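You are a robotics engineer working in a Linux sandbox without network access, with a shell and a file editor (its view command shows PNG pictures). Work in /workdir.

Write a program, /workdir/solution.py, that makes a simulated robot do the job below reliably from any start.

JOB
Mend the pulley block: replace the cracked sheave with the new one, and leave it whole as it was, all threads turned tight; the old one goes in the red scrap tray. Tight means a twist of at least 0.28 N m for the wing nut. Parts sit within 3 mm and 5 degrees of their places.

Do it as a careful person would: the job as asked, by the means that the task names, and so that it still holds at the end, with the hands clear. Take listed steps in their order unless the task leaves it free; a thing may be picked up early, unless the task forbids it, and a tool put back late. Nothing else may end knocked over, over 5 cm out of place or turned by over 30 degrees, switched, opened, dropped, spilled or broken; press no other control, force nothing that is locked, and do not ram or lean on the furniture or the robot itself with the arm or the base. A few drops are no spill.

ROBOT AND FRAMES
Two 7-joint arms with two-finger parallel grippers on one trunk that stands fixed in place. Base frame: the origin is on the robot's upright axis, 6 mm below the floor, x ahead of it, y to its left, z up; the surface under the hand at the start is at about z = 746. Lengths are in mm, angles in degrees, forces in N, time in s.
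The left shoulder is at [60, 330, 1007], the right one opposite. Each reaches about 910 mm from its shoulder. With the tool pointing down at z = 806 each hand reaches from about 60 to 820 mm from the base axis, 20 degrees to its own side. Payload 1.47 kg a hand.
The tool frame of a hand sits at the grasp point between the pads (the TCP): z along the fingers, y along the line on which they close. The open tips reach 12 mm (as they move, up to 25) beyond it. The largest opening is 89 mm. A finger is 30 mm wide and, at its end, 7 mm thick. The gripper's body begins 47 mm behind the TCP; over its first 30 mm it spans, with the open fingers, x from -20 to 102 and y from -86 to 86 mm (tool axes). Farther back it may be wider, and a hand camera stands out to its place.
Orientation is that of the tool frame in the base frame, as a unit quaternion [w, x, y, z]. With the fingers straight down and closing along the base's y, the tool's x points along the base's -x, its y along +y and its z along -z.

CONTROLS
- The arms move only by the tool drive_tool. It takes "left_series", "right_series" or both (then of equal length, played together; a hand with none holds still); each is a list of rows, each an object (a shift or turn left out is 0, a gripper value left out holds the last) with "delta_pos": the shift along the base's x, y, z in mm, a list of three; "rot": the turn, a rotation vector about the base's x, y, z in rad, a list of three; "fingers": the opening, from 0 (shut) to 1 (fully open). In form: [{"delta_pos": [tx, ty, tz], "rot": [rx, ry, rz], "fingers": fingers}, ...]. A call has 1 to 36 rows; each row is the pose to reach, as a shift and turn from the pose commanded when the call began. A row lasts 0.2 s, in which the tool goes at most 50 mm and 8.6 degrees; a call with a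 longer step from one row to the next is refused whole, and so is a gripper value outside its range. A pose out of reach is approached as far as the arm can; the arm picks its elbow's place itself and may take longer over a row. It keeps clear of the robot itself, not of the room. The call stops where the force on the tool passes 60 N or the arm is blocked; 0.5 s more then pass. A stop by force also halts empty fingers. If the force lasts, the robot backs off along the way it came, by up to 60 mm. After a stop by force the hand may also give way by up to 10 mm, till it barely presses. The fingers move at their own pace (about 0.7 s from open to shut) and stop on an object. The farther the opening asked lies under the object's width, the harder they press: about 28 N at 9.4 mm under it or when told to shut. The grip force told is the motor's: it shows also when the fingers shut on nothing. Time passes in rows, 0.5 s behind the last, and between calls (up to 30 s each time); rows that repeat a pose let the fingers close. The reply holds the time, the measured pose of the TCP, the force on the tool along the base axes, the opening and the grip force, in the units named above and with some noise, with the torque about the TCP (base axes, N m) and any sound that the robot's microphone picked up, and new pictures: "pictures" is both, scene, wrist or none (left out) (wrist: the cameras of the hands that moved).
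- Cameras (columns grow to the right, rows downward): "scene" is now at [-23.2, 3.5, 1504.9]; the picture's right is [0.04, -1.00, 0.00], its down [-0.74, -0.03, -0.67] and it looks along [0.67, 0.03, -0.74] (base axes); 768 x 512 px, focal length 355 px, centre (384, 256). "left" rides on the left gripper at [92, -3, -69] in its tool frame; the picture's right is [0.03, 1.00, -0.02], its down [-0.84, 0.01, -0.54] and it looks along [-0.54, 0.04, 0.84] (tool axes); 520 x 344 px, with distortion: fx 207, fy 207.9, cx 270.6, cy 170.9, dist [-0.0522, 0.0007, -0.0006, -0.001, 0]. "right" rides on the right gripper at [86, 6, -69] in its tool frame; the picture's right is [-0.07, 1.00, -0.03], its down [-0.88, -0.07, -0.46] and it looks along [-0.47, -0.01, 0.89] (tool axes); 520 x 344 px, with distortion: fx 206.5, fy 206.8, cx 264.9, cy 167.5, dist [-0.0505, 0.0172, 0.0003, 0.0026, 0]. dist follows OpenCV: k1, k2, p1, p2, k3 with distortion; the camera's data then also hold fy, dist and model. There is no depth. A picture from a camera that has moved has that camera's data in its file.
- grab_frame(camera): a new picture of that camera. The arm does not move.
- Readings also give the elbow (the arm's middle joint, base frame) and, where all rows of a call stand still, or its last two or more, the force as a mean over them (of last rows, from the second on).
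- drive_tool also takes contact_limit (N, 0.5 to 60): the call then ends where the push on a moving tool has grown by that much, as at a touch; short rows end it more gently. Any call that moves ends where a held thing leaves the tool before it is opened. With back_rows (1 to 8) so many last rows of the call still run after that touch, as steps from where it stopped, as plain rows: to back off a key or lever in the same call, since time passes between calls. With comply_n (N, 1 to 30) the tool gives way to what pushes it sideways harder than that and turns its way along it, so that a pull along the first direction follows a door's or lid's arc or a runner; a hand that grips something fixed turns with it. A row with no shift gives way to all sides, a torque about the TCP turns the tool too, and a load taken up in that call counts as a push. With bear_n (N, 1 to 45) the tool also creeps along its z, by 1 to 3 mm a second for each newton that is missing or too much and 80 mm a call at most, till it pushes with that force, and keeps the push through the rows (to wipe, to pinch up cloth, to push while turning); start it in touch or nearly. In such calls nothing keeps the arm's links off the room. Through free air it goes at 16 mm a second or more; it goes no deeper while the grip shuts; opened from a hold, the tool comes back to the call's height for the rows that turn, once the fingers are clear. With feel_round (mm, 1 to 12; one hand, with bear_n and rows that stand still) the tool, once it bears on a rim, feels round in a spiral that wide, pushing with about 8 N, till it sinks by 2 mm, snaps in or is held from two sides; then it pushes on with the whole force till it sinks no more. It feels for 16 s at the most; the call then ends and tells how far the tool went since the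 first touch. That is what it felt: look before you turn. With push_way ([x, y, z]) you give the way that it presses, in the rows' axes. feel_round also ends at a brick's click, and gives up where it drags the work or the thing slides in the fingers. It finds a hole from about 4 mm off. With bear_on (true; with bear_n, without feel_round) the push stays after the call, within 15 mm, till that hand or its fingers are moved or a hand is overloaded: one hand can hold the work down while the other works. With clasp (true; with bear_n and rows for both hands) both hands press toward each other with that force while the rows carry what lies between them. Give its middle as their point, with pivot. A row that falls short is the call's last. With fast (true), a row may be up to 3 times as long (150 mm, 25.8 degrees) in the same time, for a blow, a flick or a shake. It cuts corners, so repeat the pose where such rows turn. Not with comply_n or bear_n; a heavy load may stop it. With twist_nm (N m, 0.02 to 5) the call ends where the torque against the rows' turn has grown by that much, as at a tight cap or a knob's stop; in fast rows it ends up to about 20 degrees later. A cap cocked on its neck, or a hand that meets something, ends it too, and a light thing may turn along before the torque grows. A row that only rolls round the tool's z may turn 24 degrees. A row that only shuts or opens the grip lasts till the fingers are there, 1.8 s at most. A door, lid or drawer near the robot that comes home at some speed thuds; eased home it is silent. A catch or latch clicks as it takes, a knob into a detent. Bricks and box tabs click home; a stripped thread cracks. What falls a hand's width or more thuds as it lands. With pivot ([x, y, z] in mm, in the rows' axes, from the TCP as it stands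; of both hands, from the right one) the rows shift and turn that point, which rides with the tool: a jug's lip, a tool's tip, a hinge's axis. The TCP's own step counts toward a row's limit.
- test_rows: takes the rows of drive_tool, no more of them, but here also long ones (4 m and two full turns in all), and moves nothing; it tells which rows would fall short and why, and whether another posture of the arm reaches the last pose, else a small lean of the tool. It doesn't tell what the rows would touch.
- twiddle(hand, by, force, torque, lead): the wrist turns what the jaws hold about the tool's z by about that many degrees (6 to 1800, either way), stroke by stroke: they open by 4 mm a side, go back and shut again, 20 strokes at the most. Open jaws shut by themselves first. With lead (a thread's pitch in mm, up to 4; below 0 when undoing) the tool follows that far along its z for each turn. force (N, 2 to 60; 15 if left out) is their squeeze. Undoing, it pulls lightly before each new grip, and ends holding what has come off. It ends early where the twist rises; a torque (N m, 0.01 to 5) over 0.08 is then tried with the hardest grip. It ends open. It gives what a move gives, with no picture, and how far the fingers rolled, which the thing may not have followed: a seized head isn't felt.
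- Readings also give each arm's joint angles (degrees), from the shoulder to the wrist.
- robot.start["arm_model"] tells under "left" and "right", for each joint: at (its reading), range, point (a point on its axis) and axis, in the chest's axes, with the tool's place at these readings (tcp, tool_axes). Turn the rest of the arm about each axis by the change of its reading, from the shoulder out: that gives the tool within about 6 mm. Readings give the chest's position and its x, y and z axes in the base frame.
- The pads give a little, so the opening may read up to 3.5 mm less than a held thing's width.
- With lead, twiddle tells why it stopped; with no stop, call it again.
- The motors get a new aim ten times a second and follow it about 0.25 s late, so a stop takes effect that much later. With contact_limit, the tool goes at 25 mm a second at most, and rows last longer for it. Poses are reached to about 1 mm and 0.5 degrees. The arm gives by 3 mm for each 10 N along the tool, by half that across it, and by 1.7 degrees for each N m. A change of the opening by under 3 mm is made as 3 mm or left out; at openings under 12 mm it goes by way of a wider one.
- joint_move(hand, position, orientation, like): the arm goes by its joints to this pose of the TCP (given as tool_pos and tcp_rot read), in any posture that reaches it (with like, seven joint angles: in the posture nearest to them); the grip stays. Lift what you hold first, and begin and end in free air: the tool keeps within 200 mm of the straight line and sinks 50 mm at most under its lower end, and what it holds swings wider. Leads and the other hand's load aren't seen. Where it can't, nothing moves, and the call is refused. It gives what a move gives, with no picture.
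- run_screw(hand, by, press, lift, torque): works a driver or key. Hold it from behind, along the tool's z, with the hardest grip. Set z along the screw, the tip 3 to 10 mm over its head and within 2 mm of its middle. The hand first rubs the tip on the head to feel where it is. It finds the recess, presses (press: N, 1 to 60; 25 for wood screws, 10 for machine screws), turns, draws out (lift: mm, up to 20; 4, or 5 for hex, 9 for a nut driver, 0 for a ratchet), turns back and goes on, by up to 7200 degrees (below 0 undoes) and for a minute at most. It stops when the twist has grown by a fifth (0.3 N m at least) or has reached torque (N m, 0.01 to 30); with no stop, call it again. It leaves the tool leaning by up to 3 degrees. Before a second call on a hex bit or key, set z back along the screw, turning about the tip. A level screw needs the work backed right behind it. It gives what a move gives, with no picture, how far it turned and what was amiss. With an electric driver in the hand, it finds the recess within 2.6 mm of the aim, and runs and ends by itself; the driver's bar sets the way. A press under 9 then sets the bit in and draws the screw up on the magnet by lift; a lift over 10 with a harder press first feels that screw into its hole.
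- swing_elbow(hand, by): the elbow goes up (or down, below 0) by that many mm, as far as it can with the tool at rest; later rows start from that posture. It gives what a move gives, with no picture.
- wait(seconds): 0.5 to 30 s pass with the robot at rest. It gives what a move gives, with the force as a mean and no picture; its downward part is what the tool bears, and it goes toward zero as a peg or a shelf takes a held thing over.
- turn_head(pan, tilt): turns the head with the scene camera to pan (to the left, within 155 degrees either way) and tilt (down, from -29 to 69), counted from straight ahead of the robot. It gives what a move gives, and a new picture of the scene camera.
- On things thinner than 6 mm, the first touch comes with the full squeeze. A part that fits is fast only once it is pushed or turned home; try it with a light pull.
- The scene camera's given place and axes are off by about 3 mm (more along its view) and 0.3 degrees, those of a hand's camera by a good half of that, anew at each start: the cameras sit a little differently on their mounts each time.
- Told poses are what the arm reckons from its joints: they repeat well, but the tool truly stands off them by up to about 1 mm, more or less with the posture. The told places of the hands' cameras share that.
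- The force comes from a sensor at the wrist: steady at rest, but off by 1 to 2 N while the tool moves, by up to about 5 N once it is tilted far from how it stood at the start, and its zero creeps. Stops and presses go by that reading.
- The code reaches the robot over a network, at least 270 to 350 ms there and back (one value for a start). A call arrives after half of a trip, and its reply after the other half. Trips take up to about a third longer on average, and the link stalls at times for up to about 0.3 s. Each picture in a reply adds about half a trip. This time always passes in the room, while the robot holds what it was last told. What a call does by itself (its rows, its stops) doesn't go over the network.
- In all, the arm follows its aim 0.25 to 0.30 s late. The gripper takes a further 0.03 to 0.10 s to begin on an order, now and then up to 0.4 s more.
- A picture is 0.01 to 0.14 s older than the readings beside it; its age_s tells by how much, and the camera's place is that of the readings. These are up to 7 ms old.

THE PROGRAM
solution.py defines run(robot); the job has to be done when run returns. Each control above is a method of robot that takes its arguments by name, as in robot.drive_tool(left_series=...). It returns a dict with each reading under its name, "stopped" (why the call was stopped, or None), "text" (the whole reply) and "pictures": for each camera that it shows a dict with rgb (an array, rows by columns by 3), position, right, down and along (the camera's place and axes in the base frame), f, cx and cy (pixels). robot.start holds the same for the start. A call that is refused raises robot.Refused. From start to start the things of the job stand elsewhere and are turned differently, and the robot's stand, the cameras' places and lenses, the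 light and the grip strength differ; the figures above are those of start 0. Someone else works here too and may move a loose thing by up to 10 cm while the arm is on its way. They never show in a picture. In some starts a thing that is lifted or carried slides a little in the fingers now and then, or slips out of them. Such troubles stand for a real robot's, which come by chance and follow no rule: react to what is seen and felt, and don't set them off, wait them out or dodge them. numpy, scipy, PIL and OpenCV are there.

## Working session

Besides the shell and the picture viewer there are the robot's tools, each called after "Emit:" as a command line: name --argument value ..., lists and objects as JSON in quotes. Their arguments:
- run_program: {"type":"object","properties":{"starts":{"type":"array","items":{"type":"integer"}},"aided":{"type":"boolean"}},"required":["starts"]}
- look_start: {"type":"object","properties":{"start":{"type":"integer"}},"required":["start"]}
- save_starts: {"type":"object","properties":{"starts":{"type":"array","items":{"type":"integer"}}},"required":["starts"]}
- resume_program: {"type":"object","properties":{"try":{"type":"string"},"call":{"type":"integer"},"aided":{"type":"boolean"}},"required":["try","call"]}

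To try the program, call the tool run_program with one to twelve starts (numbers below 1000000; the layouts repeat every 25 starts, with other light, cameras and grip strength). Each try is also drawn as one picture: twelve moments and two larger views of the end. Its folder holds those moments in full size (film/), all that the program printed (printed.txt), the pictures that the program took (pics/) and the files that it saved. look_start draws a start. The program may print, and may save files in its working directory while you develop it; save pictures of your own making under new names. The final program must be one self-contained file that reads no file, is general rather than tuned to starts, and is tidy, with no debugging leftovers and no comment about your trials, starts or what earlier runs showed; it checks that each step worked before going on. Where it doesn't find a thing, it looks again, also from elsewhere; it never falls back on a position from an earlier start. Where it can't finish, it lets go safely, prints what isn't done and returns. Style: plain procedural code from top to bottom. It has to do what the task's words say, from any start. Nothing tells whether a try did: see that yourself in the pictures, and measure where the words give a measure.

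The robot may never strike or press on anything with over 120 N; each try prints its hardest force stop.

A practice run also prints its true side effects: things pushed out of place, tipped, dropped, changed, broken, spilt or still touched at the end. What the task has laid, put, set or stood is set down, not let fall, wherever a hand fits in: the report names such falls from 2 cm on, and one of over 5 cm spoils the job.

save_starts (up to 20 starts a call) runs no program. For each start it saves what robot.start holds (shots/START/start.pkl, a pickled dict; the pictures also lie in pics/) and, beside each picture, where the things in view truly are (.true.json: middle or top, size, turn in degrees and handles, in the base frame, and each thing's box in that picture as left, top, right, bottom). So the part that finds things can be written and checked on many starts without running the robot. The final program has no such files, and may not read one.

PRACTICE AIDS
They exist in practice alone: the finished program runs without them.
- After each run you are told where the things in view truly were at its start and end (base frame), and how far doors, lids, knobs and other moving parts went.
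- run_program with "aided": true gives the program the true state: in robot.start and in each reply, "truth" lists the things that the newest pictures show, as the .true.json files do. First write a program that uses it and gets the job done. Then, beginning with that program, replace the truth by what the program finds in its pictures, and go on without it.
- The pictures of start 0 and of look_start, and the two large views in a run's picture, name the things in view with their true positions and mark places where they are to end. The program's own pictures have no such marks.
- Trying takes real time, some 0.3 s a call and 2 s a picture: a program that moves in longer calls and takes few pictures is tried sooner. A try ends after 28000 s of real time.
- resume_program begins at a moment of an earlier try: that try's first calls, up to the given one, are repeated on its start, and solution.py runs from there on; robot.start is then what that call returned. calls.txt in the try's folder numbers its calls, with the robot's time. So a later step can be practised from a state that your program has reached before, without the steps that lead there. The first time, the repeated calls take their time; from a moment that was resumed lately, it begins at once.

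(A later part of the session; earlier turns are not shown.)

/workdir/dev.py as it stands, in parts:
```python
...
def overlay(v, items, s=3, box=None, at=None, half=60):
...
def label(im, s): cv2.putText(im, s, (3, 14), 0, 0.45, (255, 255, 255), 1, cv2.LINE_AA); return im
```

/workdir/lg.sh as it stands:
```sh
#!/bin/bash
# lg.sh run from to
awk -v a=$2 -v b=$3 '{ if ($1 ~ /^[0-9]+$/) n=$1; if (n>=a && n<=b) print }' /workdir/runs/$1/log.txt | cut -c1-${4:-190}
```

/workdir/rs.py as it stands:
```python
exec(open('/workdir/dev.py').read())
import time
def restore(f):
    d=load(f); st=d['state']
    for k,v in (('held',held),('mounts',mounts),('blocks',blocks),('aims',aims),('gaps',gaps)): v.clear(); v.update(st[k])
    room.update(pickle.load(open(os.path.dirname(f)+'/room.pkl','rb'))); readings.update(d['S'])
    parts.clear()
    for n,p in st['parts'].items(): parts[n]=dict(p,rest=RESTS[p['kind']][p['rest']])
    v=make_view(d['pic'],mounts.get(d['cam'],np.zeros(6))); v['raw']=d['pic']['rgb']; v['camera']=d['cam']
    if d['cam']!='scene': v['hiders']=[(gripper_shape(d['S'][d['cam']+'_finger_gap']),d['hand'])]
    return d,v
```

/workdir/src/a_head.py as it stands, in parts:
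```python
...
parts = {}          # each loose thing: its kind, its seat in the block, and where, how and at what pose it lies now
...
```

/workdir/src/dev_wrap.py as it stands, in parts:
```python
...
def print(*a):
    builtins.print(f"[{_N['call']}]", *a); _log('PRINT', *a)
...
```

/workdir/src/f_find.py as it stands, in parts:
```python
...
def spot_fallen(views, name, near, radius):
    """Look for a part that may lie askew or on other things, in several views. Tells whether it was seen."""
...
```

Emit:
run_program --starts '[0,2,4,5,7,9,10,11]' --aided true

```text
start 0: the program ran to its end; ended at 1201 s after 426 calls; force stops 0; side effects: none; picture: runs/013_start0/film.png
truly, at the start (base frame, mm): new sheave middle [571.0, -285.0, 754.0], turned 85.0 degrees; middle cheek middle [664.0, 27.0, 804.0], turned -87.0 degrees; sheave middle [664.0, 27.0, 808.0], turned -87.0 degrees; top cheek middle [664.0, 27.0, 825.0], turned -87.0 degrees; wing nut middle [661.0, 84.0, 844.0], turned -87.0 degrees; wing nut middle [666.0, -30.0, 844.0], turned -87.0 degrees; cracked sheave middle [664.0, 27.0, 780.0], turned -87.0 degrees; red scrap tray inside top [667.0, 396.0, 749.0], turned -97.0 degrees
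truly, at the end (base frame, mm): new sheave middle [664.0, 27.0, 780.0], turned 87.0 degrees; middle cheek middle [664.0, 27.0, 804.0], turned -88.0 degrees; sheave middle [663.0, 27.0, 808.0], turned -97.0 degrees; top cheek middle [664.0, 27.0, 825.0], turned -88.0 degrees; wing nut middle [662.0, 84.0, 844.0], turned -162.0 degrees; wing nut middle [665.0, -30.0, 844.0], turned -68.0 degrees; cracked sheave middle [668.0, 397.0, 758.0], turned -5.0 degrees; red scrap tray inside top [667.0, 396.0, 749.0], turned -97.0 degrees; red scrap tray middle [667.0, 396.0, 761.0], turned -97.0 degrees
[262] top cheek to the block: it slipped out of the fingers
[425] The block is mended, its nuts are tight at 0.43 and 0.38 N m, and the cracked sheave is in the scrap tray.

start 2: the program ran to its end; ended at 1465 s after 533 calls; force stops 0; side effects: none; picture: runs/013_start2/film.png
truly, at the start (base frame, mm): new sheave middle [629.0, -264.0, 757.0], turned 12.0 degrees; middle cheek middle [674.0, -76.0, 807.0], turned -89.0 degrees; sheave middle [674.0, -76.0, 811.0], turned -89.0 degrees; top cheek middle [674.0, -76.0, 828.0], turned -89.0 degrees; wing nut middle [673.0, -19.0, 847.0], turned -89.0 degrees; wing nut middle [674.0, -133.0, 847.0], turned -89.0 degrees; cracked sheave middle [674.0, -76.0, 783.0], turned -89.0 degrees; red scrap tray inside top [633.0, 179.0, 752.0], turned -100.0 degrees; red scrap tray middle [633.0, 179.0, 764.0], turned -100.0 degrees; hook cheek middle [673.0, -37.0, 804.0], turned -89.0 degrees
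truly, at the end (base frame, mm): new sheave middle [674.0, -76.0, 783.0], turned -68.0 degrees; middle cheek middle [674.0, -76.0, 807.0], turned -90.0 degrees; sheave middle [674.0, -76.0, 811.0], turned 12.0 degrees; top cheek middle [674.0, -76.0, 828.0], turned -90.0 degrees; wing nut middle [673.0, -19.0, 847.0], turned -82.0 degrees; wing nut middle [674.0, -133.0, 847.0], turned 99.0 degrees; cracked sheave middle [633.0, 179.0, 761.0], turned 85.0 degrees; red scrap tray inside top [633.0, 179.0, 752.0], turned -100.0 degrees; red scrap tray middle [633.0, 179.0, 764.0], turned -100.0 degrees
[532] The block is mended, its nuts are tight at 0.59 and 0.54 N m, and the cracked sheave is in the scrap tray.

start 4: the program ran to its end; ended at 1781 s after 744 calls; force stops 0; side effects: block body tipped; block body was pushed out of place; picture: runs/013_start4/film.png
truly, at the start (base frame, mm): new sheave middle [546.0, -435.0, 751.0], turned -75.0 degrees; middle cheek middle [634.0, -52.0, 801.0], turned -90.0 degrees; sheave middle [634.0, -52.0, 805.0], turned -90.0 degrees; top cheek middle [634.0, -52.0, 822.0], turned -90.0 degrees; wing nut middle [634.0, 5.0, 841.0], turned -90.0 degrees; wing nut middle [634.0, -109.0, 841.0], turned -90.0 degrees; cracked sheave middle [634.0, -52.0, 777.0], turned -90.0 degrees; red scrap tray inside top [736.0, 248.0, 747.0], turned -134.0 degrees; hook cheek middle [634.0, -14.0, 798.0], turned -90.0 degrees
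truly, at the end (base frame, mm): middle cheek middle [602.0, -38.0, 792.0], turned -96.0 degrees; sheave middle [596.0, -38.0, 791.0], turned -116.0 degrees; top cheek middle [579.0, -37.0, 793.0], turned -95.0 degrees; wing nut middle [545.0, -44.0, 755.0], turned 2.0 degrees; wing nut middle [501.0, -161.0, 755.0], turned -47.0 degrees; cracked sheave middle [737.0, 247.0, 755.0], turned -39.0 degrees; red scrap tray inside top [736.0, 248.0, 747.0], turned -134.0 degrees; red scrap tray middle [736.0, 248.0, 758.0], turned -134.0 degrees
[260] middle cheek to the block: the fingers did not close on it
[352] tail-end nut to the block: the fingers did not close on it
[384] tail-end nut to the block: it came down on something else
[399] tail-end nut to the block: it came down on something else
[433] tail-end nut to the block: its thread did not take
[467] tail-end nut to the block: its thread did not take
[501] tail-end nut to the block: its thread did not take
[535] tail-end nut to the block: its thread did not take
[569] tail-end nut to the block: its thread did not take
[603] tail-end nut to the block: its thread did not take
[637] tail-end nut to the block: its thread did not take
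[671] tail-end nut to the block: its thread did not take
[705] tail-end nut to the block: its thread did not take
[739] tail-end nut to the block: its thread did not take
[739] The block is not mended; gave up on: tail-end nut to the block. hook-end nut: table, tail-end nut: hand, lower sheave: tray, middle cheek: block, upper sheave: block, top cheek: block, new sheave: block

start 5: the program ran to its end; ended at 1288 s after 488 calls; force stops 0; side effects: none; picture: runs/013_start5/film.png
truly, at the start (base frame, mm): new sheave middle [702.0, -243.0, 752.0], turned -94.0 degrees; middle cheek middle [696.0, 89.0, 802.0], turned -83.0 degrees; sheave middle [696.0, 89.0, 806.0], turned -83.0 degrees; top cheek middle [696.0, 89.0, 823.0], turned -83.0 degrees; wing nut middle [688.0, 145.0, 842.0], turned -83.0 degrees; wing nut middle [703.0, 32.0, 842.0], turned -83.0 degrees; cracked sheave middle [696.0, 89.0, 778.0], turned -83.0 degrees; red scrap tray inside top [696.0, 395.0, 748.0], turned -95.0 degrees; hook cheek middle [691.0, 127.0, 799.0], turned -83.0 degrees
truly, at the end (base frame, mm): new sheave middle [696.0, 89.0, 778.0], turned -84.0 degrees; middle cheek middle [696.0, 88.0, 802.0], turned -83.0 degrees; sheave middle [696.0, 88.0, 806.0], turned -45.0 degrees; top cheek middle [697.0, 89.0, 823.0], turned -84.0 degrees; wing nut middle [689.0, 146.0, 842.0], turned -159.0 degrees; wing nut middle [702.0, 32.0, 842.0], turned -161.0 degrees; cracked sheave middle [696.0, 402.0, 756.0], turned 25.0 degrees; red scrap tray inside top [696.0, 395.0, 748.0], turned -95.0 degrees; red scrap tray middle [696.0, 395.0, 759.0], turned -95.0 degrees
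[368] tail-end nut to the block: it came down on something else
[487] The block is mended, its nuts are tight at 0.55 and 0.40 N m, and the cracked sheave is in the scrap tray.

start 7: the program ran to its end; ended at 1132 s after 481 calls; force stops 0; side effects: none; picture: runs/013_start7/film.png
truly, at the start (base frame, mm): new sheave middle [652.0, -328.0, 755.0], turned -177.0 degrees; middle cheek middle [679.0, -115.0, 805.0], turned -88.0 degrees; sheave middle [679.0, -115.0, 809.0], turned -88.0 degrees; top cheek middle [679.0, -115.0, 826.0], turned -88.0 degrees; wing nut middle [676.0, -58.0, 845.0], turned -88.0 degrees; wing nut middle [681.0, -172.0, 845.0], turned -88.0 degrees; cracked sheave middle [679.0, -115.0, 781.0], turned -88.0 degrees; red scrap tray inside top [722.0, 228.0, 750.0], turned -98.0 degrees; hook cheek middle [677.0, -77.0, 802.0], turned -88.0 degrees
truly, at the end (base frame, mm): 
[191] middle cheek to the table: the fingers met something on the way down
[266] new sheave to the block: the fingers did not close on it
[478] The block is not mended; gave up on: middle cheek to the block. hook-end nut: table, tail-end nut: table, lower sheave: tray, middle cheek: table, upper sheave: table, top cheek: table, new sheave: block

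start 9: the program ran to its end; ended at 1433 s after 527 calls; force stops 0; side effects: none; picture: runs/013_start9/film.png
truly, at the start (base frame, mm): new sheave middle [709.0, -213.0, 747.0], turned 152.0 degrees; middle cheek middle [675.0, 13.0, 797.0], turned -92.0 degrees; sheave middle [675.0, 13.0, 801.0], turned -92.0 degrees; top cheek middle [675.0, 13.0, 818.0], turned -92.0 degrees; wing nut middle [678.0, 70.0, 837.0], turned -92.0 degrees; wing nut middle [673.0, -44.0, 837.0], turned -92.0 degrees; cracked sheave middle [675.0, 13.0, 773.0], turned -92.0 degrees; red scrap tray inside top [656.0, 275.0, 743.0], turned -108.0 degrees; red scrap tray middle [656.0, 275.0, 754.0], turned -108.0 degrees; hook cheek middle [677.0, 51.0, 794.0], turned -92.0 degrees
truly, at the end (base frame, mm): 
[122] top cheek to the table: it slipped out of the fingers
[178] middle cheek to the table: it slipped out of the fingers
[526] The block is mended, its nuts are tight at 0.39 and 0.38 N m, and the cracked sheave is in the scrap tray.

start 10: the program ran to its end; ended at 1020 s after 429 calls; force stops 0; side effects: block nut1 was dropped, not set down; picture: runs/013_start10/film.png
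truly, at the start (base frame, mm): new sheave middle [540.0, -217.0, 757.0], turned -83.0 degrees; middle cheek middle [688.0, -182.0, 807.0], turned -92.0 degrees; sheave middle [688.0, -182.0, 811.0], turned -92.0 degrees; top cheek middle [688.0, -182.0, 828.0], turned -92.0 degrees; wing nut middle [690.0, -125.0, 847.0], turned -92.0 degrees; wing nut middle [685.0, -239.0, 847.0], turned -92.0 degrees; cracked sheave middle [688.0, -182.0, 783.0], turned -92.0 degrees; red scrap tray inside top [654.0, 126.0, 753.0], turned -79.0 degrees; red scrap tray middle [654.0, 126.0, 764.0], turned -79.0 degrees; hook cheek middle [689.0, -144.0, 804.0], turned -92.0 degrees
truly, at the end (base frame, mm): new sheave middle [687.0, -183.0, 783.0], turned -96.0 degrees; middle cheek middle [699.0, -500.0, 763.0], turned -93.0 degrees; sheave middle [426.0, -128.0, 757.0], turned -93.0 degrees; top cheek middle [521.0, -380.0, 756.0], turned -92.0 degrees; wing nut middle [496.0, -55.0, 758.0], turned -138.0 degrees; wing nut middle [589.0, -265.0, 758.0], turned 36.0 degrees; cracked sheave middle [649.0, 123.0, 761.0], turned 34.0 degrees; red scrap tray inside top [654.0, 126.0, 753.0], turned -79.0 degrees
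[426] The block is not mended; gave up on: middle cheek to the block. hook-end nut: table, tail-end nut: table, lower sheave: tray, middle cheek: table, upper sheave: table, top cheek: table, new sheave: block

start 11: the program ran to its end; ended at 1225 s after 448 calls; force stops 0; side effects: none; picture: runs/013_start11/film.png
truly, at the start (base frame, mm): new sheave middle [584.0, 12.0, 746.0], turned -72.0 degrees; middle cheek middle [703.0, 128.0, 796.0], turned -82.0 degrees; sheave middle [703.0, 128.0, 800.0], turned -82.0 degrees; top cheek middle [703.0, 128.0, 817.0], turned -82.0 degrees; wing nut middle [695.0, 185.0, 836.0], turned -82.0 degrees; wing nut middle [711.0, 72.0, 836.0], turned -82.0 degrees; cracked sheave middle [703.0, 128.0, 772.0], turned -82.0 degrees; red scrap tray inside top [791.0, 438.0, 742.0], turned -96.0 degrees
truly, at the end (base frame, mm): new sheave middle [703.0, 129.0, 772.0], turned -65.0 degrees; middle cheek middle [703.0, 128.0, 796.0], turned -83.0 degrees; sheave middle [703.0, 129.0, 800.0], turned -80.0 degrees; top cheek middle [704.0, 128.0, 817.0], turned -82.0 degrees; wing nut middle [711.0, 72.0, 836.0], turned 23.0 degrees; wing nut middle [696.0, 185.0, 836.0], turned -152.0 degrees; cracked sheave middle [802.0, 448.0, 750.0], turned -3.0 degrees; red scrap tray inside top [791.0, 438.0, 742.0], turned -96.0 degrees; red scrap tray middle [791.0, 438.0, 753.0], turned -96.0 degrees
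[447] The block is mended, its nuts are tight at 0.40 and 0.38 N m, and the cracked sheave is in the scrap tray.
```

```bash
cd /workdir && cat > drops.sh <<'E'
#!/bin/bash
for d in /workdir/runs/$1_start*; do echo "-- ${d##*/}"; awk '{ if ($1 ~ /^[0-9]+$/) n=$1 } /^DROP/ {printf "%s DROP ", n; dd=1} /FALLEN/ {sub(/ *FALLEN /,""); sub(/\] [0-9.]+s.*, /,"] "); print (dd?"":n" ") $0; dd=0}' $d/log.txt | sed -E 's/\.[0-9]//g; s/ True//' | cut -c1-100; done
E
chmod +x drops.sh; ./drops.sh 013
```

```text
-- 013_start0
132 DROP upper sheave askew 0 [558 43 747 343 0 -0] 0)
160 DROP middle cheek table 0 [551 190 745 93 0 -0] 0)
195 DROP new sheave askew 0 [523 -219 754 145 9 13] 17)
270 top cheek table 0 [489 -132 745 92 0 -0] 0)
291 DROP tail-end nut False lost 0 [596 41 745 138 0 0] 0)
-- 013_start10
50 DROP hook-end nut table 1 [570 -160 746 65 23 -11] 118)
109 DROP tail-end nut table 0 [612 -263 749 112 0 -0] 0)
144 DROP upper sheave table 0 [425 -129 750 96 0 1] 0)
163 DROP middle cheek askew 0 [608 -74 754 257 -2 -12] 12)
191 DROP lower sheave block 0 [687 -184 774 -92 -0 0] 0)
249 DROP middle cheek table 2 [581 -186 749 247 0 0] 180)
-- 013_start11
88 DROP tail-end nut table 0 [619 119 738 45 1 2] 0)
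107 DROP top cheek askew 0 [550 124 745 129 -2 -5] 173)
138 DROP upper sheave askew 0 [508 46 752 353 1 -29] 31)
166 DROP middle cheek False lost 0 [691 153 738 278 0 0] 0)
184 middle cheek askew 0 [531 161 747 255 7 2] 8)
257 DROP top cheek table 0 [567 112 738 340 -1 0] 0)
288 tail-end nut table 0 [520 73 738 283 -1 1] 0)
295 DROP tail-end nut False lost 0 [682 72 738 207 0 0] 0)
369 hook-end nut False lost 0 [560 120 738 56 0 0] 0)
376 DROP hook-end nut block 0 [695 185 831 52 -0 -0] 0)
-- 013_start2
50 DROP hook-end nut False lost 0 [621 -42 748 -41 0 0] 0)
111 DROP top cheek table 0 [548 36 749 271 -0 2] 0)
133 DROP upper sheave table 0 [542 -127 749 302 -1 1] 0)
152 DROP middle cheek askew 0 [584 -58 761 284 0 0] 1)
180 DROP lower sheave table 0 [592 -137 750 38 0 -1] 0)
215 DROP new sheave askew 0 [595 -128 756 352 -0 -12] 14)
244 middle cheek table 0 [420 -1 748 284 -0 -0] 0)
251 DROP middle cheek askew 0 [601 -60 759 86 -1 -24] 25)
291 upper sheave askew 0 [535 -129 751 2 -0 1] 0)
309 DROP top cheek table 0 [560 23 749 89 -0 2] 0)
339 DROP tail-end nut table 1 [550 -128 748 247 -8 -16] 90)
370 tail-end nut table 1 [471 9 745 -3 -2 -28] 118)
-- 013_start4
61 DROP hook-end nut table 0 [559 -31 743 38 -0 -0] 0)
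110 DROP tail-end nut table 1 [515 -91 738 327 -12 -20] 118)
145 DROP upper sheave askew 0 [544 -141 745 95 0 1] 0)
173 DROP middle cheek askew 0 [649 -175 753 176 23 -1] 24)
244 DROP middle cheek table 0 [636 -216 742 189 0 -0] 0)
293 DROP upper sheave table 0 [470 -70 744 305 -1 2] 180)
323 DROP top cheek askew 0 [543 12 754 266 -8 -1] 9)
362 tail-end nut table 1 [555 -112 743 205 11 5] 90)
-- 013_start5
47 DROP hook-end nut askew 0 [665 131 830 231 -0 -0] 0)
102 DROP tail-end nut block 0 [702 32 837 -141 -0 -0] 0)
137 DROP top cheek table 0 [600 27 745 260 0 -0] 0)
172 DROP middle cheek askew 0 [617 77 757 274 0 0] 0)
200 DROP lower sheave askew 0 [695 213 784 233 -0 1] 0)
232 DROP new sheave askew 0 [674 -223 748 134 -0 3] 0)
286 DROP upper sheave askew 0 [570 120 746 178 -1 1] 180)
349 DROP tail-end nut table 1 [599 96 745 25 -17 -7] 90)
-- 013_start7
50 DROP hook-end nut askew 0 [652 -68 832 316 0 -0] 0)
107 DROP tail-end nut askew 0 [670 -161 835 308 -14 -12] 19)
151 DROP upper sheave askew 0 [602 -103 755 14 -0 -12] 15)
179 DROP middle cheek askew 2 [540 -57 753 291 -5 15] 165)
199 middle cheek table 2 [564 -5 747 298 0 -1] 180)
208 DROP lower sheave askew 1 [659 -114 772 339 6 -2] 90)
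253 DROP new sheave askew 0 [571 -125 750 314 0 3] 7s None
274 new sheave askew 0 [596 -121 749 345 -1 1] 7s None
303 DROP middle cheek askew 2 [620 -204 749 297 2 -4] 175)
-- 013_start9
58 DROP hook-end nut table 1 [570 41 739 208 -17 -8] 90)
121 DROP top cheek askew 0 [594 36 746 263 -0 -11] 12)
151 DROP upper sheave askew 0 [571 -86 741 270 0 1] 0)
186 middle cheek block 0 [676 13 782 -92 0 -0] 0)
193 DROP middle cheek table 0 [585 121 739 267 0 -0] 0)
212 DROP lower sheave False lost 0 [664 141 739 -60 0 0] 180)
245 DROP new sheave askew 0 [700 -210 740 131 -1 2] 6s None
309 DROP upper sheave askew 0 [578 61 741 277 1 2] 6s None
362 DROP tail-end nut table 0 [593 -77 738 83 -0 -0] 6s None
460 DROP hook-end nut table 0 [599 50 740 202 -2 4] 8s None
```

```bash
cd /workdir && ./lg.sh 013_start4 333 402 170 | grep -v 'PIC\|look_round' | cut -c1-170
```

```text
   SEAT top cheek -1.1 -1.4 1.8 0.0 0.0 0.0 0.22
   FALLEN top cheek True askew 0 [543.3 12.0 754.1 266.9 -8.1 -1.6] 6.0s ('top cheek', [543.0, 13.0, 762.0], -93.0, 9)
334 r travel<travel<pick_up n20 [541.5 22.0 827.2 -92.9 -8.2 -1.5] g68.0/0 F[0.5 -0.2 0.1] Tz-0.02 J[23 38 20]
335 r move<pick_up n10 [542.9 15.2 778.4 -93.1 -8.2 -1.6] g68.0/0 F[0.1 -0.1 0.4] Tz-0.01
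336 r move<set_gap<pick_up n1 [542.6 15.2 778.2 -93.1 -8.2 -1.6] g58.1/28 F[0.3 0.1 0.2] Tz-0.01
337 r weigh<lift<pick_up n4 [542.9 15.5 786.1 -93.1 -8.2 -1.6] g58.1/28 F[0.1 -0.4 -0.6] Tz-0.02
338 r weigh<lift<pick_up n7 [542.8 15.5 813.0 -93.1 -8.2 -1.6] g58.1/28 F[0.4 -0.2 -0.9] Tz-0.02
339 r travel<travel<slide_on n8 [634.2 -52.7 871.2 -90.6 -0.0 -0.3] g58.1/27 F[0.0 -0.1 -0.7] Tz0.00 J[10 40 22]
340 r move<lower<slide_on n13 [633.7 -52.6 862.7 -90.4 0.2 -0.3] g58.1/28 F[-0.3 0.6 -1.2] Tz-0.04 stopped in row 6 (right hand): TOUCH
341 r feel_round<slide_on n3 [633.5 -50.4 837.7 -90.8 -0.1 -0.2] g58.1/28 F[-1.1 -2.5 8.6] Tz0.45 the right tool went since the first touch: [-0.6, 1.9, -2.0]
342 r move<lower<slide_on n1 [633.5 -50.4 837.7 -90.9 -0.1 -0.2] g58.1/28 F[-2.3 -3.6 11.4] Tz0.46
343 r move<set_gap<slide_on n1 [633.5 -50.6 837.7 -90.9 -0.1 -0.2] g72.1/0 F[0.2 -0.4 0.0] Tz-0.01
344 r move<slide_on n2 [631.6 -52.0 866.1 -91.5 -0.1 0.1] g72.1/0 F[0.2 -0.4 -0.3] Tz-0.01
345 r travel<travel<locate n2 [631.3 -49.9 869.8 -91.4 -0.1 0.1] g88.8/0 F[0.3 -0.4 -0.3] Tz-0.01 J[11 40 21]
   SEAT top cheek 0.0 1.1 -0.7 0.0 0.0 0.0 0.51
   SPOT top cheek True block 0 [634.0 -51.5 814.1 -90.5 0.0 0.0] 0.1s ('top cheek', [634.0, -51.0], 815.0, -91.0, 0)
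== BRING tail-end nut block
347 r travel<travel<locate n10 [511.1 -90.2 815.5 -29.3 -0.1 -0.1] g88.8/0 F[0.3 0.2 0.2] Tz0.00 J[-6 24 36]
   SPOT tail-end nut True table 1 [514.2 -91.1 742.7 330.9 -15.6 -27.1] 0.5s ('wing nut', [516.0, -92.0], 737.0, -121.0, 118)
349 r travel<travel<pick_up n5 [488.7 -77.4 810.9 -29.8 -12.1 -21.7] g64.8/0 F[0.3 -0.1 -0.1] Tz-0.03 J[13 17 24]
350 r move<pick_up n10 [507.0 -87.6 767.3 -29.8 -12.3 -21.8] g65.6/1 F[-1.2 -0.3 4.0] Tz-0.04
351 r move<set_gap<pick_up n1 [506.5 -87.6 771.5 -29.7 -12.5 -21.8] g0.0/23 F[-0.4 -0.5 1.0] Tz0.00 stopped in row 1 (right hand): the held thing left the tool
352 r move<set_gap n1 [509.7 -88.6 771.2 -29.2 -12.3 -22.0] g0.0/23 F[0.0 -0.2 0.3] Tz0.00
PRINT tail-end nut to the block: the fingers did not close on it
353 r move<set_gap<free_hands n1 [509.7 -88.2 771.7 -29.2 -12.3 -22.0] g52.9/0 F[0.0 0.0 0.1] Tz-0.02
354 r move<free_hands n9 [509.5 -88.6 902.0 -29.3 -12.2 -22.0] g52.9/0 F[0.2 -0.4 -0.2] Tz-0.02
355 r travel<travel<locate n6 [515.0 -90.8 817.0 -29.2 0.1 -0.1] g88.8/0 F[0.0 -0.1 0.1] Tz0.00 J[-2 23 31]
   SPOT tail-end nut False table 1 [514.2 -91.1 742.7 330.9 -15.6 -27.1] 0.5s ('wing nut', [551.0, -116.0], 737.0, 117.0, 90)
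   SEAT tail-end nut -0.1 -0.3 9.3 -91.0 0.0 0.0 0.09
   FALLEN tail-end nut True table 1 [555.3 -112.0 743.7 205.4 11.0 5.2] 7.1s ('wing nut', [551.0, -116.0, 752.0], 117.0, 90)
363 r travel<travel<locate n13 [556.2 -112.2 888.8 -154.5 -0.1 0.1] g88.8/0 F[0.3 0.0 0.3] Tz-0.01 J[6 19 20]
   SPOT tail-end nut False table 1 [555.3 -112.0 743.7 205.4 11.0 5.2] 0.5s ('wing nut', [551.0, -116.0], 737.0, 117.0, 90)
365 r travel<travel<pick_up n7 [521.6 -129.2 812.4 -154.6 17.3 -35.9] g54.8/0 F[0.1 0.1 -0.5] Tz0.00 J[36 18 -18]
366 r move<pick_up n10 [551.5 -115.5 774.2 -154.6 17.3 -35.9] g54.8/0 F[0.5 0.4 -0.7] Tz-0.01
367 r move<set_gap<pick_up n1 [552.2 -115.3 777.6 -154.6 17.4 -36.0] g11.9/28 F[-0.4 -0.7 5.5] Tz0.01
368 r weigh<lift<pick_up n4 [551.2 -116.2 781.9 -154.6 17.3 -35.9] g11.9/28 F[-0.4 -1.5 -1.9] Tz0.00
369 r weigh<lift<pick_up n7 [551.0 -115.6 809.4 -154.6 17.3 -35.9] g11.9/28 F[-0.1 -0.5 -1.3] Tz-0.02
370 r travel<travel<park n17 [439.6 -146.7 808.5 -51.5 39.3 14.2] g11.9/28 F[0.7 0.2 -0.8] Tz0.09 J[-72 78 81]
371 r move<lower<set_down n17 [440.5 -146.7 775.8 -51.5 39.4 14.0] g11.9/28 F[0.8 0.2 0.1] Tz0.12 stopped in row 14 (right hand): TOUCH
372 r move<set_gap<set_down n1 [439.3 -146.5 776.3 -51.5 38.9 14.0] g50.5/0 F[0.5 0.9 0.5] Tz0.07
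373 r move<set_down<park n3 [449.4 -174.9 809.9 -51.5 38.9 14.0] g50.5/0 F[0.6 0.4 -0.6] Tz0.09
374 r travel<travel<locate n7 [441.6 -139.2 821.7 -56.1 -0.4 -0.2] g88.8/0 F[0.2 -0.3 0.0] Tz-0.01 J[-54 47 86]
   SPOT tail-end nut True table 1 [454.1 -138.5 742.4 286.2 -8.0 13.8] 0.4s ('wing nut', [458.0, -142.0], 737.0, -168.0, 90)
376 r travel<travel<locate n4 [453.5 -139.0 821.6 -73.7 -0.4 0.2] g88.8/0 F[0.0 -0.1 -0.2] Tz-0.01 J[-52 44 82]
   SPOT tail-end nut True table 1 [454.7 -138.1 742.4 283.8 -7.4 14.3] 0.5s ('wing nut', [458.0, -142.0], 737.0, -168.0, 90)
378 r travel<travel<pick_up n5 [448.9 -114.2 817.9 -76.3 -24.6 -5.7] g66.7/0 F[0.0 -0.1 0.2] Tz-0.04 J[-21 37 68]
379 r move<pick_up n10 [454.4 -134.6 771.6 -76.2 -24.5 -5.6] g66.7/0 F[0.0 0.2 0.3] Tz-0.02
380 r move<set_gap<pick_up n1 [454.2 -134.7 772.7 -76.2 -24.6 -5.7] g17.6/28 F[-0.1 -0.2 3.6] Tz-0.02
381 r weigh<lift<pick_up n4 [454.1 -134.7 779.5 -76.2 -24.3 -5.6] g17.6/28 F[-0.2 0.0 -0.1] Tz-0.02
382 r weigh<lift<pick_up n7 [454.0 -134.7 806.3 -76.1 -24.8 -5.7] g17.6/28 F[-0.2 -0.5 -0.2] Tz-0.03
383 r travel<travel<park n13 [431.5 -115.5 805.0 -45.2 42.5 37.8] g17.6/28 F[1.2 0.5 -0.7] Tz0.19 J[-58 86 78]
384 r move<lower<set_down n17 [432.0 -114.4 783.1 -45.2 42.4 37.7] g17.6/28 F[1.0 0.2 0.0] Tz0.13 stopped in row 10 (right hand): TOUCH
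PRINT tail-end nut to the block: it came down on something else
385 r travel<travel<park n11 [473.6 67.1 805.2 -32.5 33.4 46.5] g17.6/28 F[1.1 0.5 -0.7] Tz0.15 J[-16 89 79]
386 r move<lower<set_down n17 [472.9 68.2 783.2 -32.6 33.3 46.1] g17.6/28 F[-0.8 0.7 -0.3] Tz0.03 stopped in row 10 (right hand): TOUCH
387 r move<set_gap<set_down n1 [473.1 67.8 783.7 -32.7 33.2 46.4] g50.0/0 F[-1.3 1.4 0.3] Tz0.11
388 r move<set_down<park n3 [504.9 45.1 809.9 -32.2 33.0 45.8] g50.0/0 F[-1.4 1.2 3.4] Tz0.10
389 r travel<travel<locate n9 [449.2 82.4 832.9 -29.0 0.0 0.5] g88.8/0 F[0.0 -0.1 -0.2] Tz-0.01 J[-7 55 70]
   SPOT tail-end nut True table 1 [442.4 90.7 742.8 289.3 -0.5 -0.6] 0.4s ('wing nut', [444.0, 86.0], 743.0, -160.0, 90)
391 r travel<travel<locate n7 [443.6 89.5 822.6 -70.4 0.3 0.4] g88.8/0 F[0.2 -0.5 -0.1] Tz0.00 J[-4 51 65]
   SPOT tail-end nut True table 1 [442.2 90.5 742.6 287.8 -6.4 0.8] 0.4s ('wing nut', [444.0, 86.0], 743.0, -160.0, 90)
393 r travel<travel<pick_up n6 [436.7 120.2 817.2 -71.4 -29.9 -6.6] g64.8/0 F[0.0 0.1 0.1] Tz-0.03 J[34 61 47]
394 r move<pick_up n10 [442.7 94.8 773.9 -71.4 -29.9 -6.6] g64.8/0 F[-0.2 -0.2 0.2] Tz-0.03
395 r move<set_gap<pick_up n1 [442.9 94.7 774.1 -71.6 -30.0 -6.7] g43.5/28 F[-0.1 -0.2 0.3] Tz-0.03
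396 r weigh<lift<pick_up n4 [442.5 94.8 782.6 -71.6 -30.0 -6.7] g43.5/28 F[-0.2 -0.2 -0.2] Tz-0.02
397 r weigh<lift<pick_up n7 [442.8 95.0 809.4 -71.6 -30.0 -6.7] g43.5/28 F[-0.1 -0.1 -0.1] Tz-0.02
398 r travel<travel<park n13 [479.9 66.4 804.5 -31.8 28.1 45.2] g43.5/28 F[0.9 0.4 -0.4] Tz0.13 J[-12 86 76]
399 r move<lower<set_down n17 [479.5 67.6 802.2 -32.1 28.2 44.5] g43.5/28 F[0.8 1.0 0.1] Tz0.17 stopped in row 4 (right hand): TOUCH
PRINT tail-end nut to the block: it came down on something else
400 r travel<travel<park n18 [448.4 -260.3 803.3 -64.5 48.3 23.5] g43.5/28 F[0.8 0.2 -0.7] Tz0.12 J[-80 77 76]
401 r move<lower<set_down n17 [448.5 -260.2 769.6 -64.5 48.3 23.5] g43.5/28 F[0.7 -0.3 0.4] Tz0.14 stopped in row 14 (right hand): TOUCH
402 r move<set_gap<set_down n1 [448.4 -260.2 769.6 -64.5 48.3 23.5] g55.1/0 F[1.0 0.0 0.0] Tz0.15
```

```bash
cd /workdir && cat >> rs.py <<'E'
import re
def cases(pattern):
    for f in sorted(glob.glob(f'/workdir/runs/{pattern}/log.txt')):
        pics=[]
        for l in open(f):
            if ' PIC ' in l: pics.append(int(l.split()[0]))
            m=re.match(r' +FALLEN (.*) (True|False) ',l)
            if m: yield os.path.dirname(f),pics[-3:],m[1],m[2]=='True'
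def truth_of(L,name,near):
    T=[x for d,v in L for x in d['truth'] or [] if 'centre' in x and x['name']=={'upper sheave':'sheave','lower sheave':'cracked sheave'}.get(name,'wing nut' if 'nut' in name else name)]
    if 'nut' in name:
        o=[p['pose'] for n,p in parts.items() if 'nut' in n and n!=name][0]; T=[x for x in T if np.linalg.norm(x['centre'][:2]-o[:2])>12] or T
    return min(T,key=lambda x:np.linalg.norm(x['centre'][:2]-near[:2])) if T else None
def grid(ims,n):
    ims=ims+[ims[0]*0]*(-len(ims)%n); return np.vstack([np.hstack(ims[i:i+n]) for i in range(0,len(ims),n)])
E
cat > /tmp/t4.py <<'E'
exec(open('/workdir/rs.py').read())
from multiprocessing import Pool
cv2.setNumThreads(1)
def one(c):
    run,ps,name,ok=c
    L=[restore(f'{run}/p{p:03d}.pkl') for p in ps]; near=parts[name]['pose'].copy(); x=truth_of(L,name,near)
    if x is None: return None
    r=spot_fallen([v for d,v in L],name,near,110); p=parts[name]
    ims=[label(overlay(v,[(p['rest']['shape'],p['pose'])] if r else [],3,at=x['centre'],half=32),f'{run[-7:]} {ps[0]}') for d,v in L]
    return f"{run[-7:]} {ps[0]} {r} {p['where']} {p['pose']} | {x['centre']} {x['yaw']} {x['tilt']} d={np.linalg.norm(x['centre'][:2]-near[:2]):.0f}",ims
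R=[r for r in Pool(6).map(one,[c for c in cases('013_*') if 'nut' in c[2]]) if r]
for r in R: print(r[0])
cv2.imwrite('mine/fall2.png',grid([i for r in R for i in r[1]],9))
E
nproc; OMP_NUM_THREADS=1 python3 /tmp/t4.py
```

```text
2
_start0 297 False lost [596.6   41.24 745.62 138.69   0.     0.  ] | [536.0, 25.0, 758.0] -79.0 0 d=63
start10 56 True table [ 570.55 -160.46  745.97   65.92   23.92  -11.1 ] | [571.0, -159.0, 757.0] 155.0 118 d=98
start10 115 True table [ 612.24 -263.66  749.46  112.82    0.68   -0.84] | [613.0, -263.0, 761.0] 113.0 0 d=5
start11 94 True table [619.52 119.11 738.89  45.32   1.48   2.52] | [620.0, 118.0, 750.0] 46.0 0 d=1
start11 284 True table [520.7   73.86 738.88 283.09  -1.1    1.07] | [521.0, 74.0, 750.0] 103.0 0 d=109
start11 301 False lost [682.45  72.64 737.96 207.48   0.     0.  ] | [541.0, -17.0, 750.0] -126.0 0 d=167
start11 365 False lost [560.41 120.31 737.96  55.98   0.     0.  ] | [541.0, -17.0, 750.0] -126.0 0 d=139
start11 382 True block [695.65 185.59 831.43  52.82  -0.81  -0.53] | [696.0, 185.0, 843.0] 53.0 0 d=3
_start2 56 False lost [621.34 -42.66 748.79 -41.1    0.     0.  ] | [496.0, -136.0, 757.0] -18.0 90 d=156
_start2 345 True table [ 550.51 -128.41  748.74  247.85   -8.76  -16.84] | [546.0, -132.0, 758.0] -24.0 90 d=78
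_start2 366 True table [471.16   9.25 745.56  -3.4   -2.32 -27.98] | [471.0, 9.0, 756.0] 86.0 118 d=4
_start4 67 True table [559.7  -31.92 743.69  38.34  -0.92  -0.26] | [559.0, -31.0, 755.0] 39.0 0 d=1
_start4 116 True table [515.8  -91.68 738.1  327.42 -12.13 -20.27] | [515.0, -92.0, 750.0] -121.0 118 d=88
_start4 358 True table [ 555.34 -112.01  743.69  205.39   11.04    5.25] | [551.0, -116.0, 752.0] 117.0 90 d=44
_start5 53 True askew [665.48 131.28 830.54 231.26  -0.53  -0.54] | [665.0, 131.0, 842.0] 51.0 0 d=1
_start5 108 True block [ 702.64   32.55  837.53 -141.54   -0.53   -0.27] | [703.0, 33.0, 850.0] 39.0 0 d=3
_start5 355 True table [599.15  96.05 744.98  25.39 -17.64  -7.02] | [602.0, 101.0, 753.0] 117.0 90 d=46
_start7 56 True askew [652.16 -68.89 832.71 316.11   0.    -0.71] | [652.0, -69.0, 845.0] 136.0 0 d=0
_start7 113 True askew [ 670.73 -161.72  835.5   308.43  -14.93  -12.07] | [669.0, -159.0, 847.0] 128.0 19 d=2
_start9 64 True table [570.15  41.56 739.78 208.21 -17.63  -8.  ] | [564.0, 42.0, 748.0] -62.0 90 d=47
```

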